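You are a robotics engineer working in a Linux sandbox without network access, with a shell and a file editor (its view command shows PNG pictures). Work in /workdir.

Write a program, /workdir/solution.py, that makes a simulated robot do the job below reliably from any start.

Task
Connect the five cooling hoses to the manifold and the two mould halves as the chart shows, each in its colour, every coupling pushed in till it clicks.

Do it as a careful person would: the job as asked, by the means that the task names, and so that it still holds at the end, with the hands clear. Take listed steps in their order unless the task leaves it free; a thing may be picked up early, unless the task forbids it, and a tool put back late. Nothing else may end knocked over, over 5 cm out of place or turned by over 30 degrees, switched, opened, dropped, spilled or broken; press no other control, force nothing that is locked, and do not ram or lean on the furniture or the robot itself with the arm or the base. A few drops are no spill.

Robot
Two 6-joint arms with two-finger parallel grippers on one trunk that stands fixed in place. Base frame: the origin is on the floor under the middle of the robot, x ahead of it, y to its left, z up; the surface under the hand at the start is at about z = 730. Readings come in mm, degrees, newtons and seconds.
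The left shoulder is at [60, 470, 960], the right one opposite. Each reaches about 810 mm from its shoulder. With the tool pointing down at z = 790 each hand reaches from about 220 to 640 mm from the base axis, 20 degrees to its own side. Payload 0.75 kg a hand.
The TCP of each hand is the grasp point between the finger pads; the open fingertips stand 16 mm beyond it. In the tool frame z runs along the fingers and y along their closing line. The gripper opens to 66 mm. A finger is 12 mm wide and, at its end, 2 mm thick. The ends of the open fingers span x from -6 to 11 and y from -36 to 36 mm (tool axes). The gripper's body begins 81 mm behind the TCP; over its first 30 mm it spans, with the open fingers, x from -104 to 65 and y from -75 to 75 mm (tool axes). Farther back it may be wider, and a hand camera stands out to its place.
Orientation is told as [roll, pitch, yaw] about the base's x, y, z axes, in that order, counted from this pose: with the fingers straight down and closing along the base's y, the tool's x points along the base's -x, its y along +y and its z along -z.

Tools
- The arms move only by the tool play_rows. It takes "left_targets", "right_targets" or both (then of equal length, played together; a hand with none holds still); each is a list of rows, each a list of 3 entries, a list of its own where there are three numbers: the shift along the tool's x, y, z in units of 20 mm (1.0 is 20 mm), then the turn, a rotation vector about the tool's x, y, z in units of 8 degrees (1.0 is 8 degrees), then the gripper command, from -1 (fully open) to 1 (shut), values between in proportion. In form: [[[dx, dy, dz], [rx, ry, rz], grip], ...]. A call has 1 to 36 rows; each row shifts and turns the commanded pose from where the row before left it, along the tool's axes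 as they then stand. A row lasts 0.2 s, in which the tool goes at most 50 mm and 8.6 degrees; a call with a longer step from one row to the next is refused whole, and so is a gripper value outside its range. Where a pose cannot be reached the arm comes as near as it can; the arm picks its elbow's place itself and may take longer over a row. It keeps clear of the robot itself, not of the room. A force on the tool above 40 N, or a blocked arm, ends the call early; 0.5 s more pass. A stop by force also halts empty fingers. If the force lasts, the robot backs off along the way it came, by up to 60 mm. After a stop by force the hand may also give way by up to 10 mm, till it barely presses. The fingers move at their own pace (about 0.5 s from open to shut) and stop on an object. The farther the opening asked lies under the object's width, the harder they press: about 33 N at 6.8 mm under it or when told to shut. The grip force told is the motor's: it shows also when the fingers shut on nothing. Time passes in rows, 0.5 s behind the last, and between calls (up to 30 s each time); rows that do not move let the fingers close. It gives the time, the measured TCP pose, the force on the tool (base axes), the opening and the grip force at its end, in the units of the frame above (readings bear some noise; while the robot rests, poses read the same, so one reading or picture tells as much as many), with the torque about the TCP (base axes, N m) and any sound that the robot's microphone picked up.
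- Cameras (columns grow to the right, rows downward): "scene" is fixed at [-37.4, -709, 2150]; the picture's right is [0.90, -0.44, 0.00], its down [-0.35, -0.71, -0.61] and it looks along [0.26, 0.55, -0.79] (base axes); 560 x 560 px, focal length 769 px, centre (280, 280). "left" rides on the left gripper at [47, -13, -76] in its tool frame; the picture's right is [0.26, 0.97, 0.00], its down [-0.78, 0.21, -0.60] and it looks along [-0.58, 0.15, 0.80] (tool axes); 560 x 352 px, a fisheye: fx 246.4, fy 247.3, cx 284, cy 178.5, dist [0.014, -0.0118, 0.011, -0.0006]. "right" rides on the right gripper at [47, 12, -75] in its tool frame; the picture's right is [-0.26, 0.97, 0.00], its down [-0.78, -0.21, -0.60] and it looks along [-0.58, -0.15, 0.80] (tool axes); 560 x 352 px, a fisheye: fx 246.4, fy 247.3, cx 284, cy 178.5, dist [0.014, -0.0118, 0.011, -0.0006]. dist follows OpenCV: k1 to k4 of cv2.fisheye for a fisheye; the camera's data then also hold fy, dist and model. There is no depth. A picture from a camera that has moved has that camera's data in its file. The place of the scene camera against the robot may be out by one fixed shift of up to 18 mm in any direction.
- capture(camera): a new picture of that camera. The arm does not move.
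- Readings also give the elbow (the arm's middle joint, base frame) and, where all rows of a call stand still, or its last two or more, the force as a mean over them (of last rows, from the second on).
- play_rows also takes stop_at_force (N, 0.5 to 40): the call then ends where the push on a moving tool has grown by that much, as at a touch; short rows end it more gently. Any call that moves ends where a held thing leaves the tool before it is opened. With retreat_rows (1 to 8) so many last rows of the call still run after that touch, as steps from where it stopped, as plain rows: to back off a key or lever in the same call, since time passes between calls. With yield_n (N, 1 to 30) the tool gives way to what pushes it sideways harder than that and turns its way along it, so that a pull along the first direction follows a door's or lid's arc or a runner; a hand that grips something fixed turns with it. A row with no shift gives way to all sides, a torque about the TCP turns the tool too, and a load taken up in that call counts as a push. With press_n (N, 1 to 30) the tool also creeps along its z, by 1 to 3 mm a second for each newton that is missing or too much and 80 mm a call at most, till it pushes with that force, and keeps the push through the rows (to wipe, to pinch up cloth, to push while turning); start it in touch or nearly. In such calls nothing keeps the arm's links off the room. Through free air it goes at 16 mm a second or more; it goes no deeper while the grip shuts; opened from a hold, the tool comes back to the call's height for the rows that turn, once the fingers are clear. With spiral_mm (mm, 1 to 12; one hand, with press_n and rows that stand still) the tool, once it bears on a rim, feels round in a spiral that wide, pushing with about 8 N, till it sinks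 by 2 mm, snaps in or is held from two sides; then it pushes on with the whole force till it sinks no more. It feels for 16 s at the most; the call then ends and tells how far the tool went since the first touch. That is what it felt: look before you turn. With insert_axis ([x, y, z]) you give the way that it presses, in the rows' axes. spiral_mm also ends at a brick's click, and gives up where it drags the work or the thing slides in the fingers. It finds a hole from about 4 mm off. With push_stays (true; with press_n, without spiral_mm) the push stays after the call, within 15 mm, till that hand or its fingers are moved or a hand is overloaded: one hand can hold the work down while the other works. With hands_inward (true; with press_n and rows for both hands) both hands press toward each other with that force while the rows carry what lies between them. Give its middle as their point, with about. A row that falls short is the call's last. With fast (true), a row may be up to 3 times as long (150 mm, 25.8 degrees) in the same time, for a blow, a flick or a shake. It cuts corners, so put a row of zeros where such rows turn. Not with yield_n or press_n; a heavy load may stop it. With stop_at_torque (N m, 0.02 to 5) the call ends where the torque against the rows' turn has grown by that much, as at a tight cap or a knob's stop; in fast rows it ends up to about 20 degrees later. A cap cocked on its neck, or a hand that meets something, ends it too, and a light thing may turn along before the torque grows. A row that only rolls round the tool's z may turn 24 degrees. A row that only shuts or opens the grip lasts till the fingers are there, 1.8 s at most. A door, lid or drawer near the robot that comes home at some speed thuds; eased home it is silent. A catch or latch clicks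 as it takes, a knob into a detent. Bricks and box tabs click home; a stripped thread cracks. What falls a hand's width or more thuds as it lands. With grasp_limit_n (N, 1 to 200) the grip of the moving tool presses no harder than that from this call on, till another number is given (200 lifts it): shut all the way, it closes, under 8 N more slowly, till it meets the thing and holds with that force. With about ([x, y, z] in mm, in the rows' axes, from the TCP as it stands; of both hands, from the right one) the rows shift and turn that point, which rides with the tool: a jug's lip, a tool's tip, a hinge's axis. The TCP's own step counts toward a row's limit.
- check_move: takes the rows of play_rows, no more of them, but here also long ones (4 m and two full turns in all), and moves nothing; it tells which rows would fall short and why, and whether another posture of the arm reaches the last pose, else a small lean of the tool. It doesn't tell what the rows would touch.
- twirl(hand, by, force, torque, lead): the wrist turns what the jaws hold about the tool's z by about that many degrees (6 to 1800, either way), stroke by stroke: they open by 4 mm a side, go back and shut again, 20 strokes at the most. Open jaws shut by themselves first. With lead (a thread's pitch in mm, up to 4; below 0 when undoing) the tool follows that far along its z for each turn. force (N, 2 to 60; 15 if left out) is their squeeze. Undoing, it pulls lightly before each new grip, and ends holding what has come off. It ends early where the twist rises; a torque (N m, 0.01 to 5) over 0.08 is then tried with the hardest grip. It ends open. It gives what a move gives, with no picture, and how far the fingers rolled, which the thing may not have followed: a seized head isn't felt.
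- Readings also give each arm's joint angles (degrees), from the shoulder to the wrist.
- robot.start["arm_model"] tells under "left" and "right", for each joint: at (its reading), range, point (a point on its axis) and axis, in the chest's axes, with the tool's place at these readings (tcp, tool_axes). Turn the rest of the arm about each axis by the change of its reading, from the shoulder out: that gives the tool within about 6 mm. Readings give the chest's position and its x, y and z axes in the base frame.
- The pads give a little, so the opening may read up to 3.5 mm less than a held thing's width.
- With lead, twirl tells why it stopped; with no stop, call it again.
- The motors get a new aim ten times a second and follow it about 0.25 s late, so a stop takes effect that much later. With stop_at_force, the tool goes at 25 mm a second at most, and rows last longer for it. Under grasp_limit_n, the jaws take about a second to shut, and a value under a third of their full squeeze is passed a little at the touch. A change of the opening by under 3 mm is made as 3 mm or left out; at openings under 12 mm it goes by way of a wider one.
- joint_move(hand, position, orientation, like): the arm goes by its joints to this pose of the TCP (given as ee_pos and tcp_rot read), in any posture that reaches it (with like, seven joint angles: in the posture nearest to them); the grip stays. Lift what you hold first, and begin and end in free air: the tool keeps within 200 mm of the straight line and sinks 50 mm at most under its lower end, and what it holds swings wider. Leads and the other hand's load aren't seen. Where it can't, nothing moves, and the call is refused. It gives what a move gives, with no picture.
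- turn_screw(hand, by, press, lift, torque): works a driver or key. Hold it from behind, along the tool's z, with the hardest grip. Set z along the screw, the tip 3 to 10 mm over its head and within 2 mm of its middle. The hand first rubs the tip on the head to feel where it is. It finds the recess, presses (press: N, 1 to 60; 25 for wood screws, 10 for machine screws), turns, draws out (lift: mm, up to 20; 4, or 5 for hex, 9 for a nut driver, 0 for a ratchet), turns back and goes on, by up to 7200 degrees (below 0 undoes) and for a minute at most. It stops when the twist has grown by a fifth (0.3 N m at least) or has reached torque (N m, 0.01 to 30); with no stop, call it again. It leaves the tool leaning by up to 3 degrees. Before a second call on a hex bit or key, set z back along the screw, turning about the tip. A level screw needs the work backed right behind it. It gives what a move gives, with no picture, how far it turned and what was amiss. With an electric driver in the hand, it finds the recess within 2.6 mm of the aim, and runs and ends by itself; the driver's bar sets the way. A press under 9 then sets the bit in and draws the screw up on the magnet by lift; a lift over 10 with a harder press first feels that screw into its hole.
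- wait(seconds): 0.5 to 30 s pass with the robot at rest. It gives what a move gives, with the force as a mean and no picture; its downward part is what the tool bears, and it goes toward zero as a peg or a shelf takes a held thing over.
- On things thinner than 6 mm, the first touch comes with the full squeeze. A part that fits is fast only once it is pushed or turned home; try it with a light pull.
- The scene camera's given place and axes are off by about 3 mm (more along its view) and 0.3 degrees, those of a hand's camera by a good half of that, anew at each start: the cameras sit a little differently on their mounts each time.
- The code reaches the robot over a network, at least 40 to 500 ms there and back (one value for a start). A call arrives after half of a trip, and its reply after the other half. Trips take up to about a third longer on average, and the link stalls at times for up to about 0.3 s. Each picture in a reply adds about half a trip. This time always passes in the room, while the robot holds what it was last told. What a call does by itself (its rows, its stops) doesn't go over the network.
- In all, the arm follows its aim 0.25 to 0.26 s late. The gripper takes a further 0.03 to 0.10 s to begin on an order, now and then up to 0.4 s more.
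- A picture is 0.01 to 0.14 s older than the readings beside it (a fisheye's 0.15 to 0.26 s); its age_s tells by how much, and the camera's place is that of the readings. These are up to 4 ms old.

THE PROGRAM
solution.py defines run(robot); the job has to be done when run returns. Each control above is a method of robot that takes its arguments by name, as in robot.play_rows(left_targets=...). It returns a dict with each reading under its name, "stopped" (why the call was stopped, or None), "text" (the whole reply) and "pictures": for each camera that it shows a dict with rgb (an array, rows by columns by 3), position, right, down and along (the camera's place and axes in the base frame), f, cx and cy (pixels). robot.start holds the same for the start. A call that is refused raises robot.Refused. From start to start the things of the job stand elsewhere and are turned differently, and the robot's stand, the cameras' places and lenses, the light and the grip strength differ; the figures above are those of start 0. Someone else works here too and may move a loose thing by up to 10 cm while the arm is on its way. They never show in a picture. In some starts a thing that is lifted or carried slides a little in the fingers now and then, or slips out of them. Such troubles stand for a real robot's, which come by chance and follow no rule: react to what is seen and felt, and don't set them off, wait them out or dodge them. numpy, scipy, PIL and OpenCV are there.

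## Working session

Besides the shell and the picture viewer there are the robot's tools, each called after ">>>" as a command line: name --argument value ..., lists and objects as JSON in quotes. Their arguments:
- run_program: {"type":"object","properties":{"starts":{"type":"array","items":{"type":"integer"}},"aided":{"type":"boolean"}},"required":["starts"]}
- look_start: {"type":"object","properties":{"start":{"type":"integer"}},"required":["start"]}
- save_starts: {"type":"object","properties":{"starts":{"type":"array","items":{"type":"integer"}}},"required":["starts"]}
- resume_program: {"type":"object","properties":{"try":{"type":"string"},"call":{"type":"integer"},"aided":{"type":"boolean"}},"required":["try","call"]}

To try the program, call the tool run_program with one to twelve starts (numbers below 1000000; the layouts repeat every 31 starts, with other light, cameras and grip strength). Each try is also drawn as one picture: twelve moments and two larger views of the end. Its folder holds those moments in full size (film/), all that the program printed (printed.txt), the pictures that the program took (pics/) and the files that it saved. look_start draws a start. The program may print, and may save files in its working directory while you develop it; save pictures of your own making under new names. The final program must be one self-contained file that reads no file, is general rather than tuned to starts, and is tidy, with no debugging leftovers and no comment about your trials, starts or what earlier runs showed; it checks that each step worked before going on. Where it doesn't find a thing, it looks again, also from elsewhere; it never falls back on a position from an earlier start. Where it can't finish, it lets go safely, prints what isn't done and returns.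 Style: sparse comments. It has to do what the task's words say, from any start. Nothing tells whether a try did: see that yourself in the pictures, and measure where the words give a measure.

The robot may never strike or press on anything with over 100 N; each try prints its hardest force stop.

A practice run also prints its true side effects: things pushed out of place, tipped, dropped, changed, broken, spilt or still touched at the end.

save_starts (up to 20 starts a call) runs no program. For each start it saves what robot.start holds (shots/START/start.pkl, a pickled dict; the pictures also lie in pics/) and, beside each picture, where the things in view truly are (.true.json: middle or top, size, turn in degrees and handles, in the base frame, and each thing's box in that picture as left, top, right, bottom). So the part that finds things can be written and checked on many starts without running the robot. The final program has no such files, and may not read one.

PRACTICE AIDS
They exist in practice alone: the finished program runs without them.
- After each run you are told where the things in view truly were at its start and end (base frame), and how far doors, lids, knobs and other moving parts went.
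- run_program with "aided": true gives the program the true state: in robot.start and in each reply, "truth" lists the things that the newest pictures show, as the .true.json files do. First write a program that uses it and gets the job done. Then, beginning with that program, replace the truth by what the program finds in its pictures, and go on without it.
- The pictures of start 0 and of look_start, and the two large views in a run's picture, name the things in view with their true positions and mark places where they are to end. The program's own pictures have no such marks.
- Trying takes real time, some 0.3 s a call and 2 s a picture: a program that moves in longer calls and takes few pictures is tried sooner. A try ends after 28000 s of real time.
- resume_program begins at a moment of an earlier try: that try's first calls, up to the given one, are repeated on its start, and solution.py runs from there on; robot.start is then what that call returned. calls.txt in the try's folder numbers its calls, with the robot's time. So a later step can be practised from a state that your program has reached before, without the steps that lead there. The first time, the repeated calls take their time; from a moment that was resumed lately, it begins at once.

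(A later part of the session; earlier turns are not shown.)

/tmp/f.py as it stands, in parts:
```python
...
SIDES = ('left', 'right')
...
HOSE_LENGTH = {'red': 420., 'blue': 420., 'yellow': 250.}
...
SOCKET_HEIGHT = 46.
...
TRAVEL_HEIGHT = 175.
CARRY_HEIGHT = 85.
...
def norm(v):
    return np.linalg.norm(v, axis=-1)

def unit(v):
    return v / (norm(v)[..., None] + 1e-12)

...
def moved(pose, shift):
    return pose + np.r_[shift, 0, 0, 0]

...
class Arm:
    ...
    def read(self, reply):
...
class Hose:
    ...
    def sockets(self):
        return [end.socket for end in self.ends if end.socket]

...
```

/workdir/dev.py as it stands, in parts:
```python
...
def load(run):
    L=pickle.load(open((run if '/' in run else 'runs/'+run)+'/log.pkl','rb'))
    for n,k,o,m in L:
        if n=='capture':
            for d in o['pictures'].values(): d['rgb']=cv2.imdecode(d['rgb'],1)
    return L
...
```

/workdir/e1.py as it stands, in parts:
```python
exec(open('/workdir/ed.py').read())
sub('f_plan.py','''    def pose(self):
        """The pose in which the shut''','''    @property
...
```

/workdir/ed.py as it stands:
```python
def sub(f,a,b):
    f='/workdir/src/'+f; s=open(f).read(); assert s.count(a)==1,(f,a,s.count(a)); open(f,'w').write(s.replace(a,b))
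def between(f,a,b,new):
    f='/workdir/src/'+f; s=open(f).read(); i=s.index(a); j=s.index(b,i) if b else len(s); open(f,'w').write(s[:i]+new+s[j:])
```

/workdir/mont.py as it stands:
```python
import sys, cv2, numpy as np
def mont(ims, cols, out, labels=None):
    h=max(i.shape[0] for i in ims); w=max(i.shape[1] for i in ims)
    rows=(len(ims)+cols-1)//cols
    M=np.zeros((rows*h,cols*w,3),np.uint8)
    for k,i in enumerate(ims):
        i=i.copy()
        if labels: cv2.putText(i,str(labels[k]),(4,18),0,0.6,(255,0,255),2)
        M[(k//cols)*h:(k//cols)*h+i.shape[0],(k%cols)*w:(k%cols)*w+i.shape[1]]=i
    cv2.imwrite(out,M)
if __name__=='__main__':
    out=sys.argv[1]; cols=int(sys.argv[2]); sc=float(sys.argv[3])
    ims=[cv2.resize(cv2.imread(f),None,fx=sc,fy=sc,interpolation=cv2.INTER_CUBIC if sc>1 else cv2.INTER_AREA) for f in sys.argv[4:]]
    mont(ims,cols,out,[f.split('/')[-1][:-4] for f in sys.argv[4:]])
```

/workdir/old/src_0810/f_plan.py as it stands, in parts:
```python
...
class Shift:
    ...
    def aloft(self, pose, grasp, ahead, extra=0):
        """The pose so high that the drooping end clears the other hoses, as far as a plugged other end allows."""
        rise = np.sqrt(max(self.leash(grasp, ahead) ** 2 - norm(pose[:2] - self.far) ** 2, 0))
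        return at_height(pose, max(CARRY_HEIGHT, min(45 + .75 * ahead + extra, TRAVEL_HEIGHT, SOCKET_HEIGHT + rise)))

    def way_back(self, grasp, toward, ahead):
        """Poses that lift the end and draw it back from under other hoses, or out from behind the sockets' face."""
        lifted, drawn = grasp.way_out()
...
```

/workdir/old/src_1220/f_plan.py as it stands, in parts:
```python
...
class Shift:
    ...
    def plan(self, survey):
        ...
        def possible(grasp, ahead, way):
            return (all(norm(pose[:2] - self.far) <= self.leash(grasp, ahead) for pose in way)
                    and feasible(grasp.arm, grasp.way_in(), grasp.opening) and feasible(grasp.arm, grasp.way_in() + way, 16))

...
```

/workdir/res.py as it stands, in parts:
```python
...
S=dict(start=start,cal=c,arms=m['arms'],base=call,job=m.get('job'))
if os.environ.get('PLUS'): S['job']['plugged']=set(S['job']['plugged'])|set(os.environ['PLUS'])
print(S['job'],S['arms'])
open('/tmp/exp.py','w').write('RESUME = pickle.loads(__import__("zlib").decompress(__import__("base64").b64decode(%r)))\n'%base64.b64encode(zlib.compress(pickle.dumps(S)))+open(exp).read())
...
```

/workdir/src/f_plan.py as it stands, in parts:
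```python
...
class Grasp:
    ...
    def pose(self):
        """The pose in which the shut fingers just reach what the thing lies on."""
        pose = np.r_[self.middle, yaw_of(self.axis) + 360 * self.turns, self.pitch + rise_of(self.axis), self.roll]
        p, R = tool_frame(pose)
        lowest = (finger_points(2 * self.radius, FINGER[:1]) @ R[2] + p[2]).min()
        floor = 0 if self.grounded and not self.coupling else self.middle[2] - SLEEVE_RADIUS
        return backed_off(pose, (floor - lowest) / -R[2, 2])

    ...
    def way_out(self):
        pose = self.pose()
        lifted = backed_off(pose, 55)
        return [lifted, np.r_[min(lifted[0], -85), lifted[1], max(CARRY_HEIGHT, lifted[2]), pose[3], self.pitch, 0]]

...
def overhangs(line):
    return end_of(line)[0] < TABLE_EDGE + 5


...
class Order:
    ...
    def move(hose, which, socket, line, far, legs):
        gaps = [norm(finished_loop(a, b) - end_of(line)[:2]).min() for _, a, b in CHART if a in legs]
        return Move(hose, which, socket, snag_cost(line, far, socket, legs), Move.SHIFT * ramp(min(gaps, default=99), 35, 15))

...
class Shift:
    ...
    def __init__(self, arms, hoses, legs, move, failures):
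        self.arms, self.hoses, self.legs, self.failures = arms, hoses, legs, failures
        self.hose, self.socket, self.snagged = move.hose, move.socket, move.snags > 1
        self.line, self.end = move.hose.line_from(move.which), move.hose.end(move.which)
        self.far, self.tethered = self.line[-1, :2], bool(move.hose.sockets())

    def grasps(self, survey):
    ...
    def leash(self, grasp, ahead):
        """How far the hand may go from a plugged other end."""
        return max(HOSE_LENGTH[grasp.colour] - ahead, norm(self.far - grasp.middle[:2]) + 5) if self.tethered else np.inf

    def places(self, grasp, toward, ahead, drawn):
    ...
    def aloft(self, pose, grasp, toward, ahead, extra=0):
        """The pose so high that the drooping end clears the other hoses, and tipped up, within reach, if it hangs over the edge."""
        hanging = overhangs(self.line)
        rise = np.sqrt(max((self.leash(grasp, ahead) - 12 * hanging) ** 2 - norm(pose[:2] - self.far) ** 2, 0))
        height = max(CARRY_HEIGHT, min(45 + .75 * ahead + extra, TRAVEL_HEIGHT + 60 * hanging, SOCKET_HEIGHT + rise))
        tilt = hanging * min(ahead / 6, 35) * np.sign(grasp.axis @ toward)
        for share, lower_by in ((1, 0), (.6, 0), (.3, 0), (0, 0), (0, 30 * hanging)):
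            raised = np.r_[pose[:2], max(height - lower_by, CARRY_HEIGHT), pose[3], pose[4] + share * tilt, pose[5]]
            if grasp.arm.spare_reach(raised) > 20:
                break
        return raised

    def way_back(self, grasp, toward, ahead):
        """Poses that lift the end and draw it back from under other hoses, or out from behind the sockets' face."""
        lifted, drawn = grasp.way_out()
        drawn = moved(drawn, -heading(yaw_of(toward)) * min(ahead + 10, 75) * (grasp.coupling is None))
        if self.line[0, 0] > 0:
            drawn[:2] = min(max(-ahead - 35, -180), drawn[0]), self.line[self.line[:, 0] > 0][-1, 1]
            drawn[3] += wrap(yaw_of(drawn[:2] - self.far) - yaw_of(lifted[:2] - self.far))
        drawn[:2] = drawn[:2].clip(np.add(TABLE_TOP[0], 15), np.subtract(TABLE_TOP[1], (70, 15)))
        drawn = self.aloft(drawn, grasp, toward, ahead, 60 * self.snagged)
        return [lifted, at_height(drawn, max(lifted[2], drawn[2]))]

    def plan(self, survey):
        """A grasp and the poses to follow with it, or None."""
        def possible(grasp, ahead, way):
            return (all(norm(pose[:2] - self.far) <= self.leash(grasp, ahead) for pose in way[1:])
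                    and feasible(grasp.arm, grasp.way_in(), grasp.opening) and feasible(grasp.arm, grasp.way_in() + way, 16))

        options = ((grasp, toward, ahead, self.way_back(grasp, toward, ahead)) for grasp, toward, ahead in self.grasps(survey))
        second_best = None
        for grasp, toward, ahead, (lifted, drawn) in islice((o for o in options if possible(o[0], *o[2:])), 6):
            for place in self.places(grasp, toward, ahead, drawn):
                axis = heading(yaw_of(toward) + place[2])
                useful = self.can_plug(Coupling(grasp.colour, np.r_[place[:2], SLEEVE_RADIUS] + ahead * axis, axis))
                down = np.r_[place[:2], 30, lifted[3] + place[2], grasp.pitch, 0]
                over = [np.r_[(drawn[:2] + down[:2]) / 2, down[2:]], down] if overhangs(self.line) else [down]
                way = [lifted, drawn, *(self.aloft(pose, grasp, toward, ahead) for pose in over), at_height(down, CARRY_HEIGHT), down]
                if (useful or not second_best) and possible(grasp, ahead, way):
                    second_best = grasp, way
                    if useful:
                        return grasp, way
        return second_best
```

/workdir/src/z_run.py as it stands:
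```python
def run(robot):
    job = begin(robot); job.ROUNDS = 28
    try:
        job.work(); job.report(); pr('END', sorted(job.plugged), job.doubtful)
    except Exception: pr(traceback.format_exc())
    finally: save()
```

```bash
cd /workdir; cp old/final_1220.py solution.py; ls runs/048_start118 | head -50; grep -vE '^\S+ +(down|carry|margins|seated|push)' runs/048_start118/out.txt | cut -c1-230 | head -120
```

```text
calls.txt
film
film.png
log.pkl
out.txt
pics
printed.txt
solution.py
top01.png
top02.png
top03.png
top04.png
top05.png
top06.png
top07.png
top08.png
top09.png
top10.png
top11.png
top12.png
top13.png
top16.png
top17.png
top18.png
top19.png
top20.png
top21.png
top22.png
top23.png
top24.png
top25.png
477 survey 1 cpu 7
477    blue True C 0 m1.00 [-365.  -221.4   12. ]
477   option blue 1 2 -204 snags 0.0 cover 0.0 sequel 0.0 None
477 SHIFT blue 2 right False [-147.  -357.2   93.4  151.3   51.1  -13. ] 22.0 by [ -70.  -420.6  131.8  151.3    0.     0. ] [-110.  -387.8  119.7   91.3   35.     0. ] [-150.  -355.    85.    91.3   35.     0. ] to [-150.  -355. 
482 hover hose [-0. -0.  0.] 0.00
482 SETBACK it is not where it was 
487 seats 1 [-9.2 -0.4  0. ] 0.58 A [-9.3  0.5  0. ] 0.95 B [-9.9  0.1  0. ] 1.05
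490 seats 1 [-9.6 -0.7 -0. ] 0.58 3 [-10.8  -0.5   0. ] 0.47 4 [-9.5 -0.   0. ] 0.35
494 seats C [-18.2  -1.6  -0.1] 0.53 D [-15.3  -3.8  -0.1] 1.05 E [-15.5  -4.1  -0.1] 1.05 F [-18.   -1.5  -0. ] 1.05
494 RESEAT C [ -18.2 -369.6   45.9] 2.7 cpu 15
497 reseat C [-18.2  -1.6  -0.1] 0.34702245123297765 TRUE [ 2.7  4.2 -4.1] tilt 90
505 ferrule 0.0 [ 16.  105.1  99.7  -8.5   7.9  36.5]
507 RESEAT F [ -18.  -501.5   46. ] 2.4 cpu 16
511 reseat F [-17.2  -1.3   0. ] 1.027867394258429 TRUE [ 1.3  4.8 -4.2] tilt 90
521 ferrule 0.0 [  59.  -116.8  103.    17.9    3.3   -4.5]
535 survey 2 cpu 22
535    blue True C 0 m1.00 [-446.8 -368.     4. ]
535   option blue 1 2 -238 snags 0.0 cover 0.0 sequel 0.0 None
535   option blue 1 2 -238 snags 0.0 cover 0.0 sequel 0.0 None
535   option blue 1 2 -238 snags 0.0 cover 0.0 sequel 0.0 None
538 seats 1 [-12.   0.   0.] 0.35 A [-12.   0.   0.] 0.35 B [-12.   0.   0.] 0.35
541 seats 1 [-12.   0.   0.] 0.35 3 [-12.   0.   0.] 0.35 4 [-12.   0.   0.] 0.35
544 seats C [-12.   0.   0.] 0.35 D [-12.   0.   0.] 0.35 E [-12.   0.   0.] 0.35 F [-12.   0.   0.] 0.35
556 survey 3 cpu 29
556    blue True C 0 m1.00 [-446.8 -368.     4. ]
556   option blue 1 2 -238 snags 0.0 cover 0.0 sequel 0.0 None
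556   option blue 1 2 -238 snags 0.0 cover 0.0 sequel 0.0 None
556   option blue 1 2 -238 snags 0.0 cover 0.0 sequel 0.0 None
568 survey 4 cpu 37
568    blue True C 0 m1.00 [-446.8 -368.     4. ]
568   option blue 1 2 -238 snags 0.0 cover 0.0 sequel 0.0 None
581 survey 5 cpu 44
581    blue True C 0 m1.00 [-436.7 -301.4    4. ]
581   option blue 1 2 -232 snags 0.0 cover 0.0 sequel 0.0 None
581   option blue 1 2 -232 snags 0.0 cover 0.0 sequel 0.0 None
581   option blue 1 2 -232 snags 0.0 cover 0.0 sequel 0.0 None
594 survey 6 cpu 50
594    blue True C 0 m1.00 [-253.  -491.4  109.2]
594   option blue 1 2 -197 snags 0.0 cover 0.0 sequel 0.0 None
594 SHIFT blue 2 left False [-240.5 -366.4    6.    17.2    0.     0. ] 22.0 by [-168.9 -344.2  175.    17.2    0.     0. ] [-105.  -190.   132.3  -57.8    0.     0. ] to [-105.  -190.    30.   -57.8] cpu 68
597    ** stopped in row 4 (left hand): the force on the tool passed its limit at 40 N (the readings are from after the stop); the commanded pose is now the measured one None
597 SETBACK stopped in row 4 (left hand): the force on the tool passed its limit at 40 N (the readings are from after the stop); the commanded pose is now the measured one 
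603 seats 1 [-12.   0.   0.] 0.35 A [-12.   0.   0.] 0.35 B [-12.   0.   0.] 0.35
607 seats 1 [-12.   -0.5  -0. ] 0.35 3 [-13.9  -1.9  -0. ] 1.05 4 [-13.9   0.1   0. ] 1.05
611 seats C [-11.3  -0.5  -0. ] 1.05 D [-11.3  -1.7   0.1] 1.06 E [-12.   -1.9   0.1] 1.06 F [-11.7  -1.    0. ] 1.06
623 survey 7 cpu 76
623    blue True C 0 m1.00 [-442.8 -392.     4. ]
623   option blue 1 2 -237 snags 0.0 cover 0.0 sequel 0.0 None
623 SHIFT blue 2 left False [-206.1 -362.1    7.7    3.    20.     0. ] 22.0 by [-150.  -359.2  160.6    3.    -1.     0. ] [-112.5 -282.1  159.9  -57.   -15.     0. ] [ -75. -205.   85.  -57.  -15.    0.] to [ -75. -205.   30.  -
627 hover hose [ 0.1 -2.  -0. ] 0.89
629 hover hose [-0.2  4.5  0. ] 0.84
640 SETBACK the fingers came down on something 
646 seats 1 [-13.5   3.    0. ] 1.05 A [-12.   0.   0.] 0.35 B [-12.   0.   0.] 0.35
650 seats 1 [-13.3  -0.1  -0. ] 1.05 3 [-14.   -1.4   0. ] 1.06 4 [-13.7   0.4   0. ] 1.06
654 seats C [-11.3   0.6  -0. ] 1.05 D [-10.9  -0.4   0. ] 1.06 E [-11.6  -1.    0.1] 1.06 F [-11.5   0.4   0. ] 1.06
666 survey 8 cpu 93
666    blue True C 0 m1.00 [-440.9 -361.3    4. ]
666   option blue 1 2 -236 snags 0.0 cover 0.0 sequel 0.0 None
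666 SHIFT blue 2 right False [-154.3 -369.7   30.4  174.   -20.     0. ] 22.0 by [ -98.5 -375.7  108.   174.     0.     0. ] [-116.7 -372.8  122.7   99.    35.     0. ] [-135.  -370.    97.1   99.    35.     0. ] to [-135. -370.  
670 hover hose [ 0.1  0.5 -0. ] 0.85
672 hover hose [ 0.1  0.5 -0. ] 0.85
688 SETBACK the fingers came down on something 
700 survey 9 cpu 109
700    blue True C 0 m1.00 [-439.8 -343.9    4. ]
700   option blue 1 2 -236 snags 0.0 cover 0.0 sequel 0.0 None
700 SHIFT blue 2 right False [-220.7 -363.     6.    -5.     0.     0. ] 22.0 by [-146.  -369.6  155.6   -5.     0.     0. ] [-148.  -354.8  183.4  -95.   -35.     0. ] [-150.  -340.   179.5  -95.   -35.     0. ] to [-150. -340.  
704 hover hose [-0.3 -3.   0. ] 0.93
706 hover hose [-0.  -0.5  0. ] 0.93
718 shut 1.6 [  79.2  -66.6   12.6 -101.4    4.9   26.1] [-2.   5.8 -3.2]
718 SETBACK the fingers did not shut on it 
724 seats 1 [-13.1  -0.3   0.1] 0.93 A [-12.   0.   0.] 0.35 B [-12.6   0.1  -0. ] 0.97
728 seats 1 [-13.2   0.1  -0. ] 1.05 3 [-13.7  -1.2   0. ] 1.06 4 [-13.4   1.1   0. ] 1.06
733 seats C [-12.   -0.3  -0. ] 0.43 D [-11.2  -2.8   0. ] 0.53 E [-10.9  -2.2   0.1] 1.06 F [-11.5  -1.4   0.1] 1.06
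745 survey 10 cpu 135
745    blue True C 0 m1.00 [-435.3 -361.8    4. ]
745   option blue 1 2 -234 snags 0.0 cover 0.0 sequel 0.0 None
745 SHIFT blue 2 left False [-155.6 -370.6   40.8    0.    36.     0. ] 22.0 by [-112.9 -370.6  127.8    0.     9.5    0. ] [ -94.  -332.8  135.6  -75.    -1.     0. ] [ -75. -295.  122.  -75.   -1.    0.] to [ -75. -295.   30.  -
748    ** stopped in row 28 (left hand): the arm was blocked (hand on the other arm); the commanded pose is now the measured one None
748 SETBACK stopped in row 28 (left hand): the arm was blocked (hand on the other arm); the commanded pose is now the measured one 
750    ** stopped in row 9 (left hand): the force on the tool passed its limit at 40 N (the readings are from after the stop) (hand on the other arm); the commanded pose is now the measured one None
755 seats 1 [-12.2   0.5   0. ] 1.01 A [-12.   0.   0.] 0.35 B [-11.7   1.6   0. ] 1.05
759 seats 1 [-13.3  -0.    0. ] 1.05 3 [-13.8  -1.5   0. ] 1.06 4 [-13.7   0.6   0. ] 1.06
763 seats C [-12.   0.   0.] 0.35 D [-12.    0.1  -0. ] 0.35 E [-10.4   0.2   0.1] 1.06 F [-10.6   0.9   0.1] 1.06
776 survey 11 cpu 147
776    blue True C 0 m1.00 [-441.  -335.3    4. ]
776   option blue 1 2 -239 snags 0.0 cover 0.0 sequel 0.0 None
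776 SHIFT blue 2 left False [-213.6 -366.3   29.1   -1.3   20.     0. ] 22.0 by [-157.5 -367.6  166.    -1.3    0.     0. ] [-116.2 -278.8  167.5  -61.3  -10.5    0. ] [ -75.  -190.    85.   -61.3  -21.     0. ] to [ -75.  -190.  
780 hover hose [ 0.  1. -0.] 0.96
783 hover hose [ 0.  0. -0.] 0.99
796    ** None pop
798 shut 6.2 [111.5 170.8  -2.5 141.8 -12.   -7.2] [-4.7  3.2  0.8]
799    ** stopped in row 10 (left hand): the force on the tool passed its limit at 40 N (the readings are from after the stop); the commanded pose is now the measured one None
800    ** stopped in row 6 (left hand): the force on the tool passed its limit at 45 N (the readings are from after the stop); the commanded pose is now the measured one None
800 SETBACK stopped in row 6 (left hand): the force on the tool passed its limit at 45 N (the readings are from after the stop); the commanded pose is now the measured one 
801    ** stopped in row 3 (left hand): the force on the tool passed its limit at 61 N (the readings are from after the stop); the commanded pose is now the measured one None
803    ** stopped in row 3 (left hand): the force on the tool passed its limit at 56 N (the readings are from after the stop); the commanded pose is now the measured one None
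805    ** stopped in row 3 (left hand): the force on the tool passed its limit at 55 N (the readings are from after the stop); the commanded pose is now the measured one None
807    ** stopped in row 3 (left hand): the force on the tool passed its limit at 53 N (the readings are from after the stop); the commanded pose is now the measured one None
811 seats 1 [-12.    0.6  -0. ] 0.35 A [-9.3  2.2  0.3] 0.63 B [ 4.9 22.8  1. ] 0.03
814    ** stopped in row 24 (left hand): the force on the tool passed its limit at 41 N (the readings are from after the stop); the commanded pose is now the measured one None
814 SETBACK stopped in row 24 (left hand): the force on the tool passed its limit at 41 N (the readings are from after the stop); the commanded pose is now the measured one 
829 survey 12 cpu 158
829    blue True C 0 m1.00 [-441.2 -391.6    4. ]
829   option blue 1 2 -239 snags 0.0 cover 0.0 sequel 0.0 None
829 SHIFT blue 2 left False [-194.9 -366.8   37.9   -7.    32.     0. ] 22.0 by [-149.4 -372.4  146.7   -7.    -1.     0. ] [-127.2 -341.2  164.2  -67.    -1.     0. ] [-105. -310.  168.  -67.   -1.    0.] to [-105. -310.   30.  -
833 hover hose [ 0.  0. -0.] 0.87
835 hover hose [ 0.  0. -0.] 0.87
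842    ** stopped in row 7 (left hand): the force on the tool passed its limit at 40 N (the readings are from after the stop) (hand on the other arm); the commanded pose is now the measured one None
842 SETBACK stopped in row 7 (left hand): the force on the tool passed its limit at 40 N (the readings are from after the stop) (hand on the other arm); the commanded pose is now the measured one 
857 survey 13 cpu 167
857    blue True C 0 m1.00 [-255.1 -468.5  108.4]
857   option blue 1 2 -204 snags 0.0 cover 0.0 sequel 0.0 None
857 SHIFT blue 2 right False [-193.4 -366.4   26.    -5.    16.     0. ] 22.0 by [-133.8 -371.6  175.    -5.     0.     0. ] [-165.  -340.   140.9  -80.     0.     0. ] to [-165. -340.   30.  -80.] cpu 201
861 hover hose [-0.  -0.5  0. ] 0.89
863 hover hose [ 0.   0.5 -0. ] 0.88
879 SETBACK the fingers came down on something 
901    ** stopped in row 7 (left hand): the force on the tool passed its limit at 40 N (the readings are from after the stop) (hand on the other arm); the commanded pose is now the measured one None
901 SETBACK stopped in row 7 (left hand): the force on the tool passed its limit at 40 N (the readings are from after the stop) (hand on the other arm); the commanded pose is now the measured one 
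903    ** stopped in row 6 (right hand): the arm was blocked (hand on the other arm); the commanded pose is now the measured one None
903 SETBACK stopped in row 6 (right hand): the arm was blocked (hand on the other arm); the commanded pose is now the measured one 
```

View /workdir/runs/048_start118/film.png

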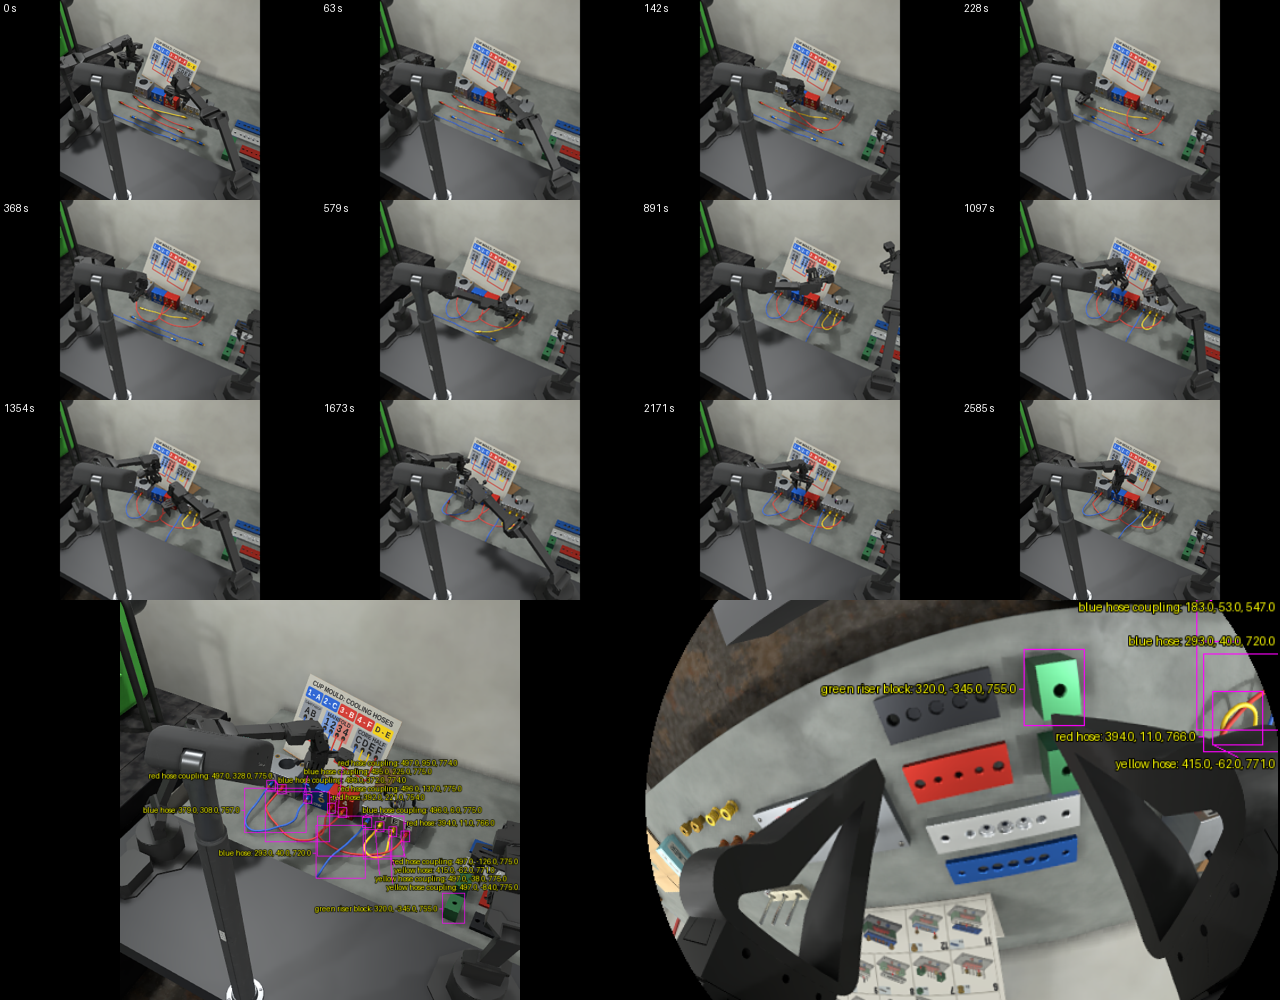

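```bash
cd /workdir; cat > t31.py <<'P'
exec(open('dev.py').read())
import pickle
L=pickle.load(open('runs/048_start118/log.pkl','rb'))
O=load('044_start118')
J=[0,1,3,4,5,6]
print('resume start', {s:np.array(L[0][2][s+'_joint angles'])[J] for s in SIDES})
for i in (463,464,465,466,467):
    e=O[i]; print(i,e[0],{s:(np.degrees(e[3]['arms'][s]['aim']), np.array(e[2][s+'_joint angles'])[J] if s+'_joint angles' in e[2] else None) for s in SIDES})
for i,e in enumerate(L[1:45],466):
    if e[0]!='capture':
        print(i,e[1],*[(s,np.degrees(e[3]['arms'][s]['aim'])-np.array(e[2][s+'_joint angles'])[J]) for s in SIDES], e[2]['stopped'])
P
python3 t31.py; cat rebuild.py; grep -vE '^\S+ +(down|margins|seated|push|seats)' runs/048_start118/out.txt | cut -c1-200 | sed -n '125,215p'
```

```text
resume start {'left': array([46.8, 36. , 71. , -1.6, 43.8, 46.3]), 'right': array([  9.6, -20.9, 131.2,   2.3,  69.7,   9.4])}
463 play_rows {'left': (array([50.6, 47.4, 76.3, -5.5, 27.4, 54.2]), array([50.6, 47.4, 76.3, -5.5, 27.4, 54.2])), 'right': (array([ 34.6,  39.5,  59.5,   8.1, 106.6,  15.3]), array([ 34.6,  39.5,  59.5,   8.1, 106.6,  15.3]))}
464 play_rows {'left': (array([50.6, 47.4, 76.3, -5.5, 27.4, 54.2]), array([50.6, 47.4, 76.3, -5.5, 27.4, 54.2])), 'right': (array([ 34.6,  39.5,  59.5,   8.1, 106.6,  15.3]), array([ 34.6,  39.5,  59.5,   8.1, 106.6,  15.3]))}
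465 play_rows {'left': (array([50.6, 47.4, 76.3, -5.5, 27.4, 54.2]), array([50.6, 47.4, 76.3, -5.5, 27.4, 54.2])), 'right': (array([ 34.6,  39.5,  59.5,   8.1, 106.6,  15.3]), array([ 34.6,  39.5,  59.5,   8.1, 106.6,  15.3]))}
466 play_rows {'left': (array([50.6, 47.4, 76.3, -5.5, 27.4, 54.2]), array([ 56.3,  -5.9, 123. , -18.2,  61.4,  40.6])), 'right': (array([ 34.6,  39.5,  59.5,   8.1, 106.6,  15.3]), array([ 67.4,   4.8, 115.4, -24.6,  41. ,  52.2]))}
467 capture {'left': (array([ 56.3,  -5.9, 123. , -18.2,  61.4,  40.6]), None), 'right': (array([ 34.6,  39.5,  59.5,   8.1, 106.6,  15.3]), None)}
466 {'left_targets': 18, 'right_targets': 18} ('left', array([  9.8, -14.4,  43.9, -11.1, -12.2,   5.6])) ('right', array([ 56. ,  84.2, -51.5,  -9.2, -18. ,  27.5])) None
469 {'left_targets': 26, 'right_targets': 26} ('left', array([-24.1,   2.6,  27.3,   8.5,   5.4, -29.4])) ('right', array([100.4, 113.6, -88.8, -41.7,  -5.4, 104.3])) None
472 {'left_targets': 32, 'right_targets': 32} ('left', array([-23.9,   6. ,  23.3,   5.6,  16.3, -25.8])) ('right', array([ 79.9,  38.6, -46.3,  23.8,   0.4,  54.8])) None
475 {'left_targets': 24, 'right_targets': 24} ('left', array([-15. , -21.8,  46.6,  25. , -13.3, -29.6])) ('right', array([ 97.6,  -3. ,  36.7,  25.4, -17.3,  59.8])) None
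478 {'right_targets': 34, 'left_targets': 34} ('left', array([-78.3, -50.6,  53.8,  46.1,  -6.2, -84.2])) ('right', array([ 99.6,   3.9,  32.3,  69.6, -35.3, -74.6])) None
479 {'right_targets': 36} ('left', array([-78.3, -50.6,  53.7,  46.1,  -6.4, -84.2])) ('right', array([ 99.6,  13.5,  35.7,  69.2, -39.8, -96.7])) None
480 {'right_targets': 36} ('left', array([-78.2, -50.4,  53.7,  46.1,  -6.4, -84.2])) ('right', array([ 48.8,  27.6, -34.5,  22.4,  16.4, -26.7])) None
481 {'right_targets': 13} ('left', array([-78.2, -50.4,  53.7,  46.1,  -6.4, -84.2])) ('right', array([ 41.8,  -4.7,  12.8,  11.9,  -6.1, -23.6])) None
483 {'right_targets': 1} ('left', array([-78.2, -50.4,  53.7,  46.1,  -6.4, -84.2])) ('right', array([ 41.8,  -4.7,  12.8,  12. ,  -6.1, -23.6])) None
484 {'right_targets': 27} ('left', array([-78.2, -50.3,  53.7,  46.1,  -6.4, -84.2])) ('right', array([ 36.2,  -5.4,  18.1,  17.9,  -3.2, -17.9])) None
485 {'left_targets': 26, 'right_targets': 26} ('left', array([-53.3, -35.2,  70.7,  44.6, -29.2, -36.5])) ('right', array([ 46.1, -76.2, 105.7, -22.1, -29.1,  76.7])) None
486 {'left_targets': 35} ('left', array([-53.2, -34. ,  76.2,  44.8, -39. , -35.3])) ('right', array([ 46.2, -76.2, 105.6, -22.1, -29. ,  76.7])) None
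488 {'left_targets': 18, 'right_targets': 18} ('left', array([-39. , -23.7,  48.9,  44.9, -22.7, -21. ])) ('right', array([ 46. , -85.2, 122.9, -41.1, -42.2,  88.1])) None
489 {'left_targets': 23} ('left', array([-39. , -21.1,  53.4,  44.9, -29.1, -21. ])) ('right', array([ 46. , -85.3, 123.2, -41.1, -42.3,  88.1])) None
491 {'right_targets': 26, 'left_targets': 26} ('left', array([-76.7, -79. , 112.1,  47.3, -34.2, -58.6])) ('right', array([ 77. ,  -6.8,  16.3, -41.2, -13.9, 119.1])) None
492 {'right_targets': 36} ('left', array([-76.7, -79. , 112.2,  47.3, -34.2, -58.6])) ('right', array([ 77. ,  -1.8,  15.8, -41.1, -17.5, 119.1])) None
493 {'right_targets': 13} ('left', array([-76.7, -78.9, 112.3,  47.3, -34.3, -58.6])) ('right', array([ 63.3,  47.2, -63.4, -31.2,  13.7, 100.9])) None
495 {'left_targets': 22, 'right_targets': 22} ('left', array([-25.3, -31.4,  71.9,  47.4, -68.5,   0.5])) ('right', array([ 32.1, -22.9,  33. , -30.1,   2.8,  69.5])) None
496 {'left_targets': 22} ('left', array([-25.3, -23.3,  75.4,  47.2, -80.1,   9.8])) ('right', array([ 32.1, -23.1,  33.5, -29.9,   2.6,  69.5])) None
498 {'left_targets': 22} ('left', array([-25.2, -16.9,  69.8,  47. , -80.9,  18.3])) ('right', array([ 32.1, -23.1,  33.5, -29.9,   2.6,  69.5])) None
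499 {'left_targets': 1} ('left', array([-25.2, -16.9,  69.8,  47. , -80.9,  18.3])) ('right', array([ 32.1, -23.1,  33.6, -29.9,   2.6,  69.6])) None
500 {'left_targets': 36} ('left', array([-24.7, -14.1,  68.9,  46.5, -82.7,  20. ])) ('right', array([ 32.1, -23.2,  33.6, -29.9,   2.6,  69.6])) None
501 {'left_targets': 16} ('left', array([-15.4,   4. ,  26.9,  36.2, -53.1,   5.8])) ('right', array([ 32.1, -23.2,  33.7, -29.9,   2.5,  69.6])) None
502 {'left_targets': 20} ('left', array([ -8. ,  21. ,   4.9,  41. , -46.8,   1.3])) ('right', array([ 32.2, -23.2,  33.8, -29.8,   2.5,  69.6])) None
503 {'left_targets': 20} ('left', array([ -5.9,  24.3,  -1.9,  41.5, -43.4,   0.8])) ('right', array([ 32.2, -23.3,  33.9, -29.8,   2.5,  69.6])) None
504 {'left_targets': 19} ('left', array([ -7.4,  20. ,  -0.9,  39.3, -41.8,   2.3])) ('right', array([ 32.2, -23.3,  33.9, -29.8,   2.5,  69.6])) None
505 {'left_targets': 1} ('left', array([ -7.4,  20.2,  -1.4,  39.2, -41.5,   1.9])) ('right', array([ 32.2, -23.3,  34. , -29.8,   2.5,  69.6])) None
506 {'left_targets': 1} ('left', array([ -7.4,  20.2,  -1.4,  39.2, -41.7,   1.9])) ('right', array([ 32.2, -23.3,  34. , -29.8,   2.5,  69.6])) None
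507 {'left_targets': 13} ('left', array([-16.1,  -3.1,  30.9,  31.4, -43.4,  31.2])) ('right', array([ 32.2, -23.3,  34. , -29.8,   2.5,  69.6])) None
508 {'right_targets': 18, 'left_targets': 18} ('left', array([-72.5, -75. , 121.9,  69.3, -47.8,  -0.3])) ('right', array([ 66.3,   5.1,   9.6, -49.4, -17.4, 113.2])) None
509 {'right_targets': 36} ('left', array([-72.5, -75. , 121.6,  69.3, -47.8,  -0.2])) ('right', array([ 65.3, -16.5,  80.8, -44.9, -70.9, 119.2])) None
# rebuild.py RUN : a log.pkl made from the saved pictures of a run without log
exec(open('dev.py').read())
import json,copy
run=sys.argv[1]; n0=int(run.split('start')[1]); st=pickle.load(open('shots/%d/start.pkl'%n0,'rb'))
num=lambda f:int(f.split('/')[-1].split('_')[0])
fs=iter(sorted([f for f in glob.glob('runs/%s/pics/*.png'%run) if num(f)>0],key=num))
names=[l.split()[-1] for l in open('runs/%s/calls.txt'%run)]
cal=Calibration({h:Chain(st['arm_model'][h],np.array(st['chest position'])) for h in SIDES}); arms={h:Arm(h,cal,st) for h in SIDES}
mount={h:View(st['pictures'][h],arms[h].told,66).mount for h in SIDES}
last={k:v for k,v in st.items() if k not in('pictures','text')}
L=[('start',{},st,dict(base=0,cal=None))]; plugged=set(); k=0; tg=None; views=[]; pairs=0
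for i,name in enumerate(names):
    def meta(): return dict(tag=tg,cal=copy.deepcopy({n:v for n,v in vars(cal).items() if n!='chains'}),job=dict(plugged=set(plugged),vain_rounds=1),
        arms={h:dict(lean=np.zeros(6),aim=a.q,sag=np.zeros(6),grip=-1.,laden=False,camera=mount[h][0],farther=0.) for h,a in arms.items()})
    if name!='capture':
        last=dict(last); L.append((name,{},last,meta())); continue
    f=next(fs); h=f.split('_')[-1][:-4]; d=json.load(open(f[:-3]+'json')); d={a:np.array(b) if isinstance(b,list) else b for a,b in d.items()}
    rgb=cv2.imread(f)[...,::-1].copy(); pair=names[i-1]=='capture' or names[i+1:i+2]==['capture']
    C=Rotation.from_matrix(np.array([d['right'],d['down'],d['along']]).T).as_matrix(); R=C@mount[h][1].T; p=d['position']-R@mount[h][0]
    q=cal.chains[h].ik(p,R); q7=np.zeros(7); q7[JOINTS]=np.degrees(q)
    last.update({h+'_ee_pos':p,h+'_tcp_rot':Rotation.from_matrix(R@TOOL_DOWN).as_euler('xyz',degrees=True),h+'_joint angles':q7,h+'_gripper_width':66 if pair else 20})
    a=arms[h]; a.read(last)
    if pair and h=='left':
        if pairs%4==0: k+=pairs>0; tg='survey_%d'%k; views=[]; first=len(L)
        pairs+=1
    elif not pair: tg='other_%d'%k
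    L.append((name,dict(camera=h),dict(pictures={h:{**d,'rgb':cv2.imencode('.png',rgb)[1]}}),meta()))
    v=View({**d,'rgb':rgb},a.told,a.opening); v.sockets=cal.observe(v,h,a.q,plugged)
    if pair:
        views.append(v.mind_blocks())
        if len(views)==8 and k:
            seen={s for w in views for s in w.sockets}
            plugged|={s for s in SOCKETS if s not in seen and SeatedFit(views,seated_in(s)).solve([3,3,3],[2,2]).match>.5}
            for e in L[first:]: e[3]['job']['plugged']=set(plugged)
            print(k,first,sorted(plugged))
pickle.dump(L,open('runs/%s/log.pkl'%run,'wb')); print(cal.x[:4])
997    blue True C 0 m1.00 [-311.8 -230.3   88.2]
997   option red 1 B -149 snags 3.0 cover 4.5 sequel 0.0 left 4.0
997   option blue 1 2 -217 snags 0.0 cover 0.0 sequel 7.5 None
997 PLUG red B left [-114.9   17.1   11.6   25.3   13.1  -14. ] 25.0 cpu 228
1000 hover [-107.9   19.9    6.4] [ 3.   1.2 -3.3] 25 -4 m 1.06 TRUE [-5.6  0.9 -0.9] tilt 83
1002 hover [-107.    20.6    6. ] [ 0.9  0.7 -0.4] 25 -4 m 1.06 TRUE [-6.5  0.2 -0.5] tilt 83
1012 shut 14.4 [ 2.8 -2.8 -0.3 -1.1 -0.1 -1. ] [-4.6  2.2  5. ]
1013 carry 0 [0.8 1.4 0.4] [ 4.  -0.5 -5. ] 14.4
1014 carry 1 [0.6 4.9 1.3] [ 0.5  0.6 -4. ] 14.4
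1015 carry 2 [-0.3 -0.3 -0.8] [-4.1  1.6  0.7] 14.4
1016 carry 3 [-0.4  1.9 -0.3] [-5.3  3.6  0.4] 14.4
1018 held [-0.2  1.7 16.4] from [-2.8  0.  15.6] ang [ 0.7 19.5] 20 m 1.06 ['B'] now [-58.   -2.6 -11.7] TRUE [-5.2  0.9 -1.4] tilt 73
1020 rings ['B', '2'] [-22.2  -2.1  -0.1]
1023 near [-3.5 -0.5 -0. ]
1024 touch [ 0.5 -0.3 -0.2] [-5.8  0.9  1.4]
1028    ** None snap
1043 survey 18 cpu 237
1043    blue True C 0 m1.00 [-309.  -230.    97.8]
1043   option blue 1 2 -216 snags 0.0 cover 0.0 sequel 0.0 None
1043 SHIFT blue 2 right False [-174.7 -368.9   33.6  175.    -8.     0. ] 22.0 by [-107.6 -374.7  126.5  175.     0.     0. ] [-136.3 -357.4  131.   100.    35.     0. ] [-165. -340.   85.  100.   35.
1046 hover hose [-0. -0.  0.] 0.87
1048 hover hose [-0. -0.  0.] 0.87
1055 shut 5.6 [ 1.8 -1.6 -5.8 -0.2  0.1  0.2] [-2.  -2.9  0.8]
1056 carry 0 [ 13.8 -11.6 -12.7] [ 5.7  1.1 -7. ] 5.6
1062 SETBACK the hose is caught 
1085 survey 19 cpu 257
1085    blue True C 0 m1.00 [-299.1 -242.5  114.4]
1085   option blue 1 2 -211 snags 0.0 cover 0.0 sequel 0.0 None
1085 SHIFT blue 2 right False [-213.3 -371.5   24.6   -2.5   16.     0. ] 22.0 by [-153.6 -374.2  169.4   -2.5    0.     0. ] [-159.3 -349.6  162.4  -77.5  -35.     0. ] [-165.  -325.   148.9  -77.5  
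1088 hover hose [ 0.   0.5 -0. ] 0.88
1090 hover hose [ 0.   0.5 -0. ] 0.86
1097 shut 5.8 [ 0.3 -1.  -3.2  0.1  0.2 -0.1] [-2.3 -1.7  2.8]
1098 carry 0 [14.3 -7.3 -6.1] [ 9.5  7.5 -5.4] 5.8
1104 SETBACK the hose is caught 
1127 survey 20 cpu 274
1127    blue True C 0 m1.00 [-311.9 -229.1   78.1]
1127   option blue 1 2 -217 snags 0.0 cover 0.0 sequel 0.0 None
1127 SHIFT blue 2 right False [-213.8 -376.    26.     0.    20.    13. ] 22.0 by [-157.6 -387.6  164.1    0.   -10.5    0. ] [-153.8 -363.8  169.4  -75.   -35.     0. ] [-150.  -340.   169.8  -75.   
1130 hover hose [ 0.  1. -0.] 0.87
1132 hover hose [ 0.   0.5 -0. ] 0.86
1141 shut 5.8 [ 1.9  1.4 -3.3 -0.3  0.  -0.1] [-3.2 -5.9  3.2]
1142 carry 0 [20.5 -6.3 -1.7] [11.3  8.2 -6.7] 6.0
1148 SETBACK the hose is caught 
1171 survey 21 cpu 289
1171    blue True C 0 m1.00 [-440.4 -425.9    4. ]
1171   option blue 1 2 -239 snags 0.0 cover 0.0 sequel 0.0 None
1171 SHIFT blue 2 right False [-193.9 -386.2   36.8 -178.7  -12.     0. ] 22.0 by [-130.4 -384.8  164.1 -178.7    0.     0. ] [-132.7 -369.9  163.4 -253.7   35.     0. ] [-135.  -355.   160.8 -253.7  
1174 hover hose [ 0. -1.  0.] 0.87
1176 hover hose [ 0. -0.  0.] 0.86
1182 shut 6.0 [-1.6 -1.4 -4.6 -0.1  0.4  0.7] [-2.6 -4.9  1. ]
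1183 carry 0 [14.  -7.7 -6.9] [ 8.2  2.6 -6.8] 6.0
1189 SETBACK the hose is caught 
1212 survey 22 cpu 304
1212    blue True C 0 m1.00 [-288.4 -292.7  138.6]
1212   option blue 1 2 -209 snags 0.0 cover 0.0 sequel 0.0 None
1212 SHIFT blue 2 left False [-174.1 -384.4   36.4    5.    28.     0. ] 22.0 by [-125.1 -380.1  142.7    5.     9.5    0. ] [-107.6 -307.6  139.1  -85.    -1.     0. ] [ -90. -235.   85.  -85.  -15. 
1215 hover hose [-0.  0.  0.] 0.87
1217 hover hose [-0.  0.  0.] 0.86
1225 shut 5.6 [-1.3 -0.8 -1.3 -0.1  0.3  0.2] [-4.2  7.5  2.3]
1226 carry 0 [24.2 13.6 -6.7] [12.3 -9.2 -7.1] 6.2
1232 SETBACK the hose is caught 
1243 RESEAT C [ -15.3 -367.5   45.9] 2.1 cpu 306
1246 reseat C [-13.9   0.2  -0. ] 1.0554934846036579 TRUE [-3.5  2.4 -4.5] tilt 90
1253 ferrule 5.6 [-2.4 -0.1 -2.  -0.  -0.3 -0. ]
1261    ** stopped in row 3 (left hand): the arm was blocked; the commanded pose is now the measured one None
1270 ferrule 5.4 [-1.4 -1.6 -0.6 -0.2  0.2 -0. ]
1288 ferrule 5.6 [ 2.2  1.9  1.3  0.   0.1 -0. ]
1314 survey 23 cpu 316
1314    blue True C 0 m1.00 [-305.8 -246.7   90. ]
1314   option blue 1 2 -215 snags 0.0 cover 0.0 sequel 0.0 None
1314 SHIFT blue 2 right False [-174.8 -375.8   39.   180.    -8.   -13. ] 22.0 by [-107.4 -388.   125.2  180.     0.     0. ] [-121.2 -371.5  146.8  105.    35.     0. ] [-135.  -355.   132.4  105.   
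1317 hover hose [-0. -0.  0.] 0.88
1319 hover hose [ 0.   0.5 -0. ] 0.88
1328 shut 6.0 [   0.8    2.3   -2.9 -360.    -0.3   -0.4] [-2.1 -4.4  1.7]
1329 carry 0 [16.2 -7.1 -5.6] [12.8 10.5 -8.2] 6.0
1335 SETBACK the hose is caught 
1358 survey 24 cpu 345
1358    blue True C 0 m1.00 [-308.6 -238.1   73.4]
1358   option blue 1 2 -215 snags 0.0 cover 0.0 sequel 0.0 None
1358 SHIFT blue 2 left False [-213.3 -386.1   32.9    2.5   18.   -13. ] 22.0 by [-155.9 -371.8  167.9    2.5    0.     0. ] [-107.9 -280.9  174.4  -72.5  -10.5    0. ] [ -60.  -190.    85.   -72.5  -
1361 hover hose [-0.   0.5  0. ] 0.86
1363 hover hose [-0.  0.  0.] 0.85
1371 shut 6.0 [ 1.8 -1.1 -4.5 -0.1 -0.1  0. ] [-1.4  0.8  1.5]
1372 carry 0 [19.3  7.5 -2.1] [10.  -7.  -5.9] 6.0
1378 SETBACK the hose is caught 
1401 survey 25 cpu 356
1401    blue True C 0 m1.00 [-435.5 -436.     4. ]
1401   option blue 1 2 -238 snags 0.0 cover 0.0 sequel 0.0 None
1401 SHIFT blue 2 left False [-194.8 -373.2   32.2    0.    10.   -13. ] 22.0 by [-129.4 -361.   165.6    0.     0.     0. ] [-102.2 -290.5  158.6  -75.   -10.5    0. ] [ -75. -220.   85.  -75.  -21. 
1404 hover hose [-0.  -1.5  0. ] 0.87
1406 hover hose [ 0.  0. -0.] 0.86
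```

```bash
cd /workdir; python3 - <<'P'
exec(open('/workdir/ed.py').read())
sub('f_plan.py',"for pose in way[1:])","for pose in way)")
sub('f_plan.py',"""        self.far, self.tethered = self.line[-1, :2], bool(move.hose.sockets())
""","""        self.far, self.tethered, self.hanging = self.line[-1, :2], bool(move.hose.sockets()), overhangs(self.line)
""")
sub('f_plan.py',"""        return max(HOSE_LENGTH[grasp.colour] - ahead, norm(self.far - grasp.middle[:2]) + 5) if self.tethered else np.inf
""","""        if not self.tethered:
            return np.inf
        now = norm(self.far - grasp.middle[:2])
        return now - 18 if self.hanging else max(HOSE_LENGTH[grasp.colour] - ahead, now + 5)
""")
sub('f_plan.py',"""        hanging = overhangs(self.line)
        rise = np.sqrt(max((self.leash(grasp, ahead) - 12 * hanging) ** 2 - norm(pose[:2] - self.far) ** 2, 0))
        height = max(CARRY_HEIGHT, min(45 + .75 * ahead + extra, TRAVEL_HEIGHT + 60 * hanging, SOCKET_HEIGHT + rise))
        tilt = hanging * min(ahead / 6, 35) * np.sign(grasp.axis @ toward)
        for share, lower_by in ((1, 0), (.6, 0), (.3, 0), (0, 0), (0, 30 * hanging)):
""","""        rise = np.sqrt(max(self.leash(grasp, ahead) ** 2 - norm(pose[:2] - self.far) ** 2, 0))
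        height = min(45 + .75 * ahead + extra, TRAVEL_HEIGHT + 60 * self.hanging, SOCKET_HEIGHT + rise)
        tilt = self.hanging * min(ahead / 6, 35) * np.sign(grasp.axis @ toward)
        for share, lower_by in ((1, 0), (.6, 0), (.3, 0), (0, 0), (0, 30 * self.hanging)):
""")
sub('f_plan.py',"""        lifted, drawn = grasp.way_out()
        drawn = moved(""","""        lifted, drawn = grasp.way_out()
        if self.hanging:
            lifted[:2] += max(norm(self.far - lifted[:2]) + 1 - self.leash(grasp, ahead), 0) * unit(self.far - lifted[:2])
        drawn = moved(""")
sub('f_plan.py',"if overhangs(self.line) else [down]","if self.hanging else [down]")
s=open('/workdir/res.py').read()
s=s.replace("print(S['job'],S['arms'])","for a in S['arms'].values():\n    if os.environ.get('PLUS'): a.pop('aim')\nprint(S['job'],S['arms'])")
open('/workdir/res.py','w').write(s)
open('/workdir/src/z_s7.py','w').write(open('/workdir/src/z_run.py').read().replace('28','5'))
P
python3 t4.py 044_start118:10 044_start118:11 044_start118:13; PLUS=C python3 res.py 044_start118 465 src/z_s7.py
```

```text
== 044_start118:10
  margins blue [36, 516]
   blue True C 0 m1.00 [-308.7 -242.8   95.1]
  option blue 1 2 -217 snags 0.0 cover 0.0 sequel 0.0 None
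SHIFT blue 2 left False [-213.7 -367.2   23.3   -2.5   18.     0. ] 22.0 by [-155.8 -369.7  151.9   -2.5    0.     0. ] [-122.9 -294.9  158.5  -62.5  -10.5    0. ] [ -90.  -220.    85.   -62.5  -21.     0. ] to [ -90.  -220.    30.   -62.5] 
time 0.7
== 044_start118:11
  margins blue [36, 516]
   blue True C 0 m1.00 [-311.9 -232.6   95.8]
  option blue 1 2 -217 snags 0.0 cover 0.0 sequel 0.0 None
SHIFT blue 2 left False [-213.4 -366.3   21.8   -2.5   16.     0. ] 22.0 by [-153.6 -368.9  153.8   -2.5    0.     0. ] [-121.8 -294.5  158.6  -62.5  -10.5    0. ] [ -90.  -220.    85.   -62.5  -21.     0. ] to [ -90.  -220.    30.   -62.5] 
time 0.7
== 044_start118:13
  margins blue [38, 516]
   blue True C 0 m1.00 [-309.6 -485.7  111.1]
  option blue 1 2 -213 snags 0.0 cover 0.0 sequel 0.0 None
SHIFT blue 2 left False [-213.2 -364.7   21.8   -3.8   16.     0. ] 22.0 by [-153.5 -368.6  153.7   -3.8    0.     0. ] [-121.8 -294.3  158.4  -63.8  -10.5    0. ] [ -90.  -220.    85.   -63.8  -21.     0. ] to [ -90.  -220.    30.   -63.8] 
time 0.7
{'plugged': {'4', 'D', 'F', '3', '1', 'E', 'C', 'B', 'A'}, 'vain_rounds': 1} {'left': {'lean': array([0., 0., 0., 0., 0., 0.]), 'sag': array([0., 0., 0., 0., 0., 0.]), 'grip': -1.0, 'laden': False, 'camera': array([ 47.5, -11.9, -74.9]), 'farther': 0.0}, 'right': {'lean': array([0., 0., 0., 0., 0., 0.]), 'sag': array([0., 0., 0., 0., 0., 0.]), 'grip': -1.0, 'laden': False, 'camera': array([ 47. ,  11.9, -75.4]), 'farther': 0.0}}
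```

>>> resume_program --try "044_start118" --call 465 --aided true

```text
start 118: the program ran to its end; ended at 1060 s after 179 calls; force stops 0; side effects: none; picture: runs/049_start118/film.png
truly, at the start (base frame, mm): blue hose middle [276.0, 198.0, 734.0]; blue hose coupling middle [274.0, 432.0, 738.0], turned -179.0 degrees; blue hose coupling middle [281.0, -36.0, 738.0], turned 1.0 degrees; blue hose middle [322.0, 47.0, 734.0]; blue hose coupling middle [316.0, 281.0, 738.0], turned -178.0 degrees; blue hose coupling middle [330.0, -186.0, 738.0], turned 2.0 degrees; red hose middle [372.0, 189.0, 735.0]; red hose coupling middle [389.0, 423.0, 738.0], turned 176.0 degrees; red hose coupling middle [357.0, -44.0, 738.0], turned -4.0 degrees; red hose middle [423.0, 144.0, 738.0]; red hose coupling middle [479.0, 370.0, 738.0], turned 173.0 degrees; red hose coupling middle [409.0, -88.0, 738.0], turned 3.0 degrees; yellow hose middle [447.0, 139.0, 737.0]; yellow hose coupling middle [421.0, 286.0, 738.0], turned -166.0 degrees; yellow hose coupling middle [473.0, -8.0, 738.0], turned 7.0 degrees; green riser block middle [320.0, -345.0, 755.0], turned -90.0 degrees
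truly, at the end (base frame, mm): blue hose middle [317.0, 88.0, 749.0]; blue hose coupling middle [497.0, 5.0, 775.0], turned 92.0 degrees; blue hose middle [377.0, 295.0, 756.0]; blue hose coupling middle [497.0, 372.0, 775.0], turned 87.0 degrees; blue hose coupling middle [497.0, 226.0, 775.0], turned -93.0 degrees; red hose middle [387.0, 210.0, 754.0]; red hose coupling middle [497.0, 328.0, 775.0], turned -87.0 degrees; red hose coupling middle [496.0, 137.0, 775.0], turned -91.0 degrees; red hose middle [393.0, 12.0, 764.0]; red hose coupling middle [496.0, 95.0, 774.0], turned -78.0 degrees; red hose coupling middle [497.0, -126.0, 775.0], turned 88.0 degrees; yellow hose middle [415.0, -62.0, 769.0]; yellow hose coupling middle [497.0, -39.0, 775.0], turned 90.0 degrees; yellow hose coupling middle [497.0, -84.0, 774.0], turned 93.0 degrees; green riser block middle [320.0, -345.0, 755.0], turned -90.0 degrees; black ejector plate middle [320.0, -468.0, 737.0], turned -90.0 degrees
Not done: no blue hose is seen to be home in socket 2.
```

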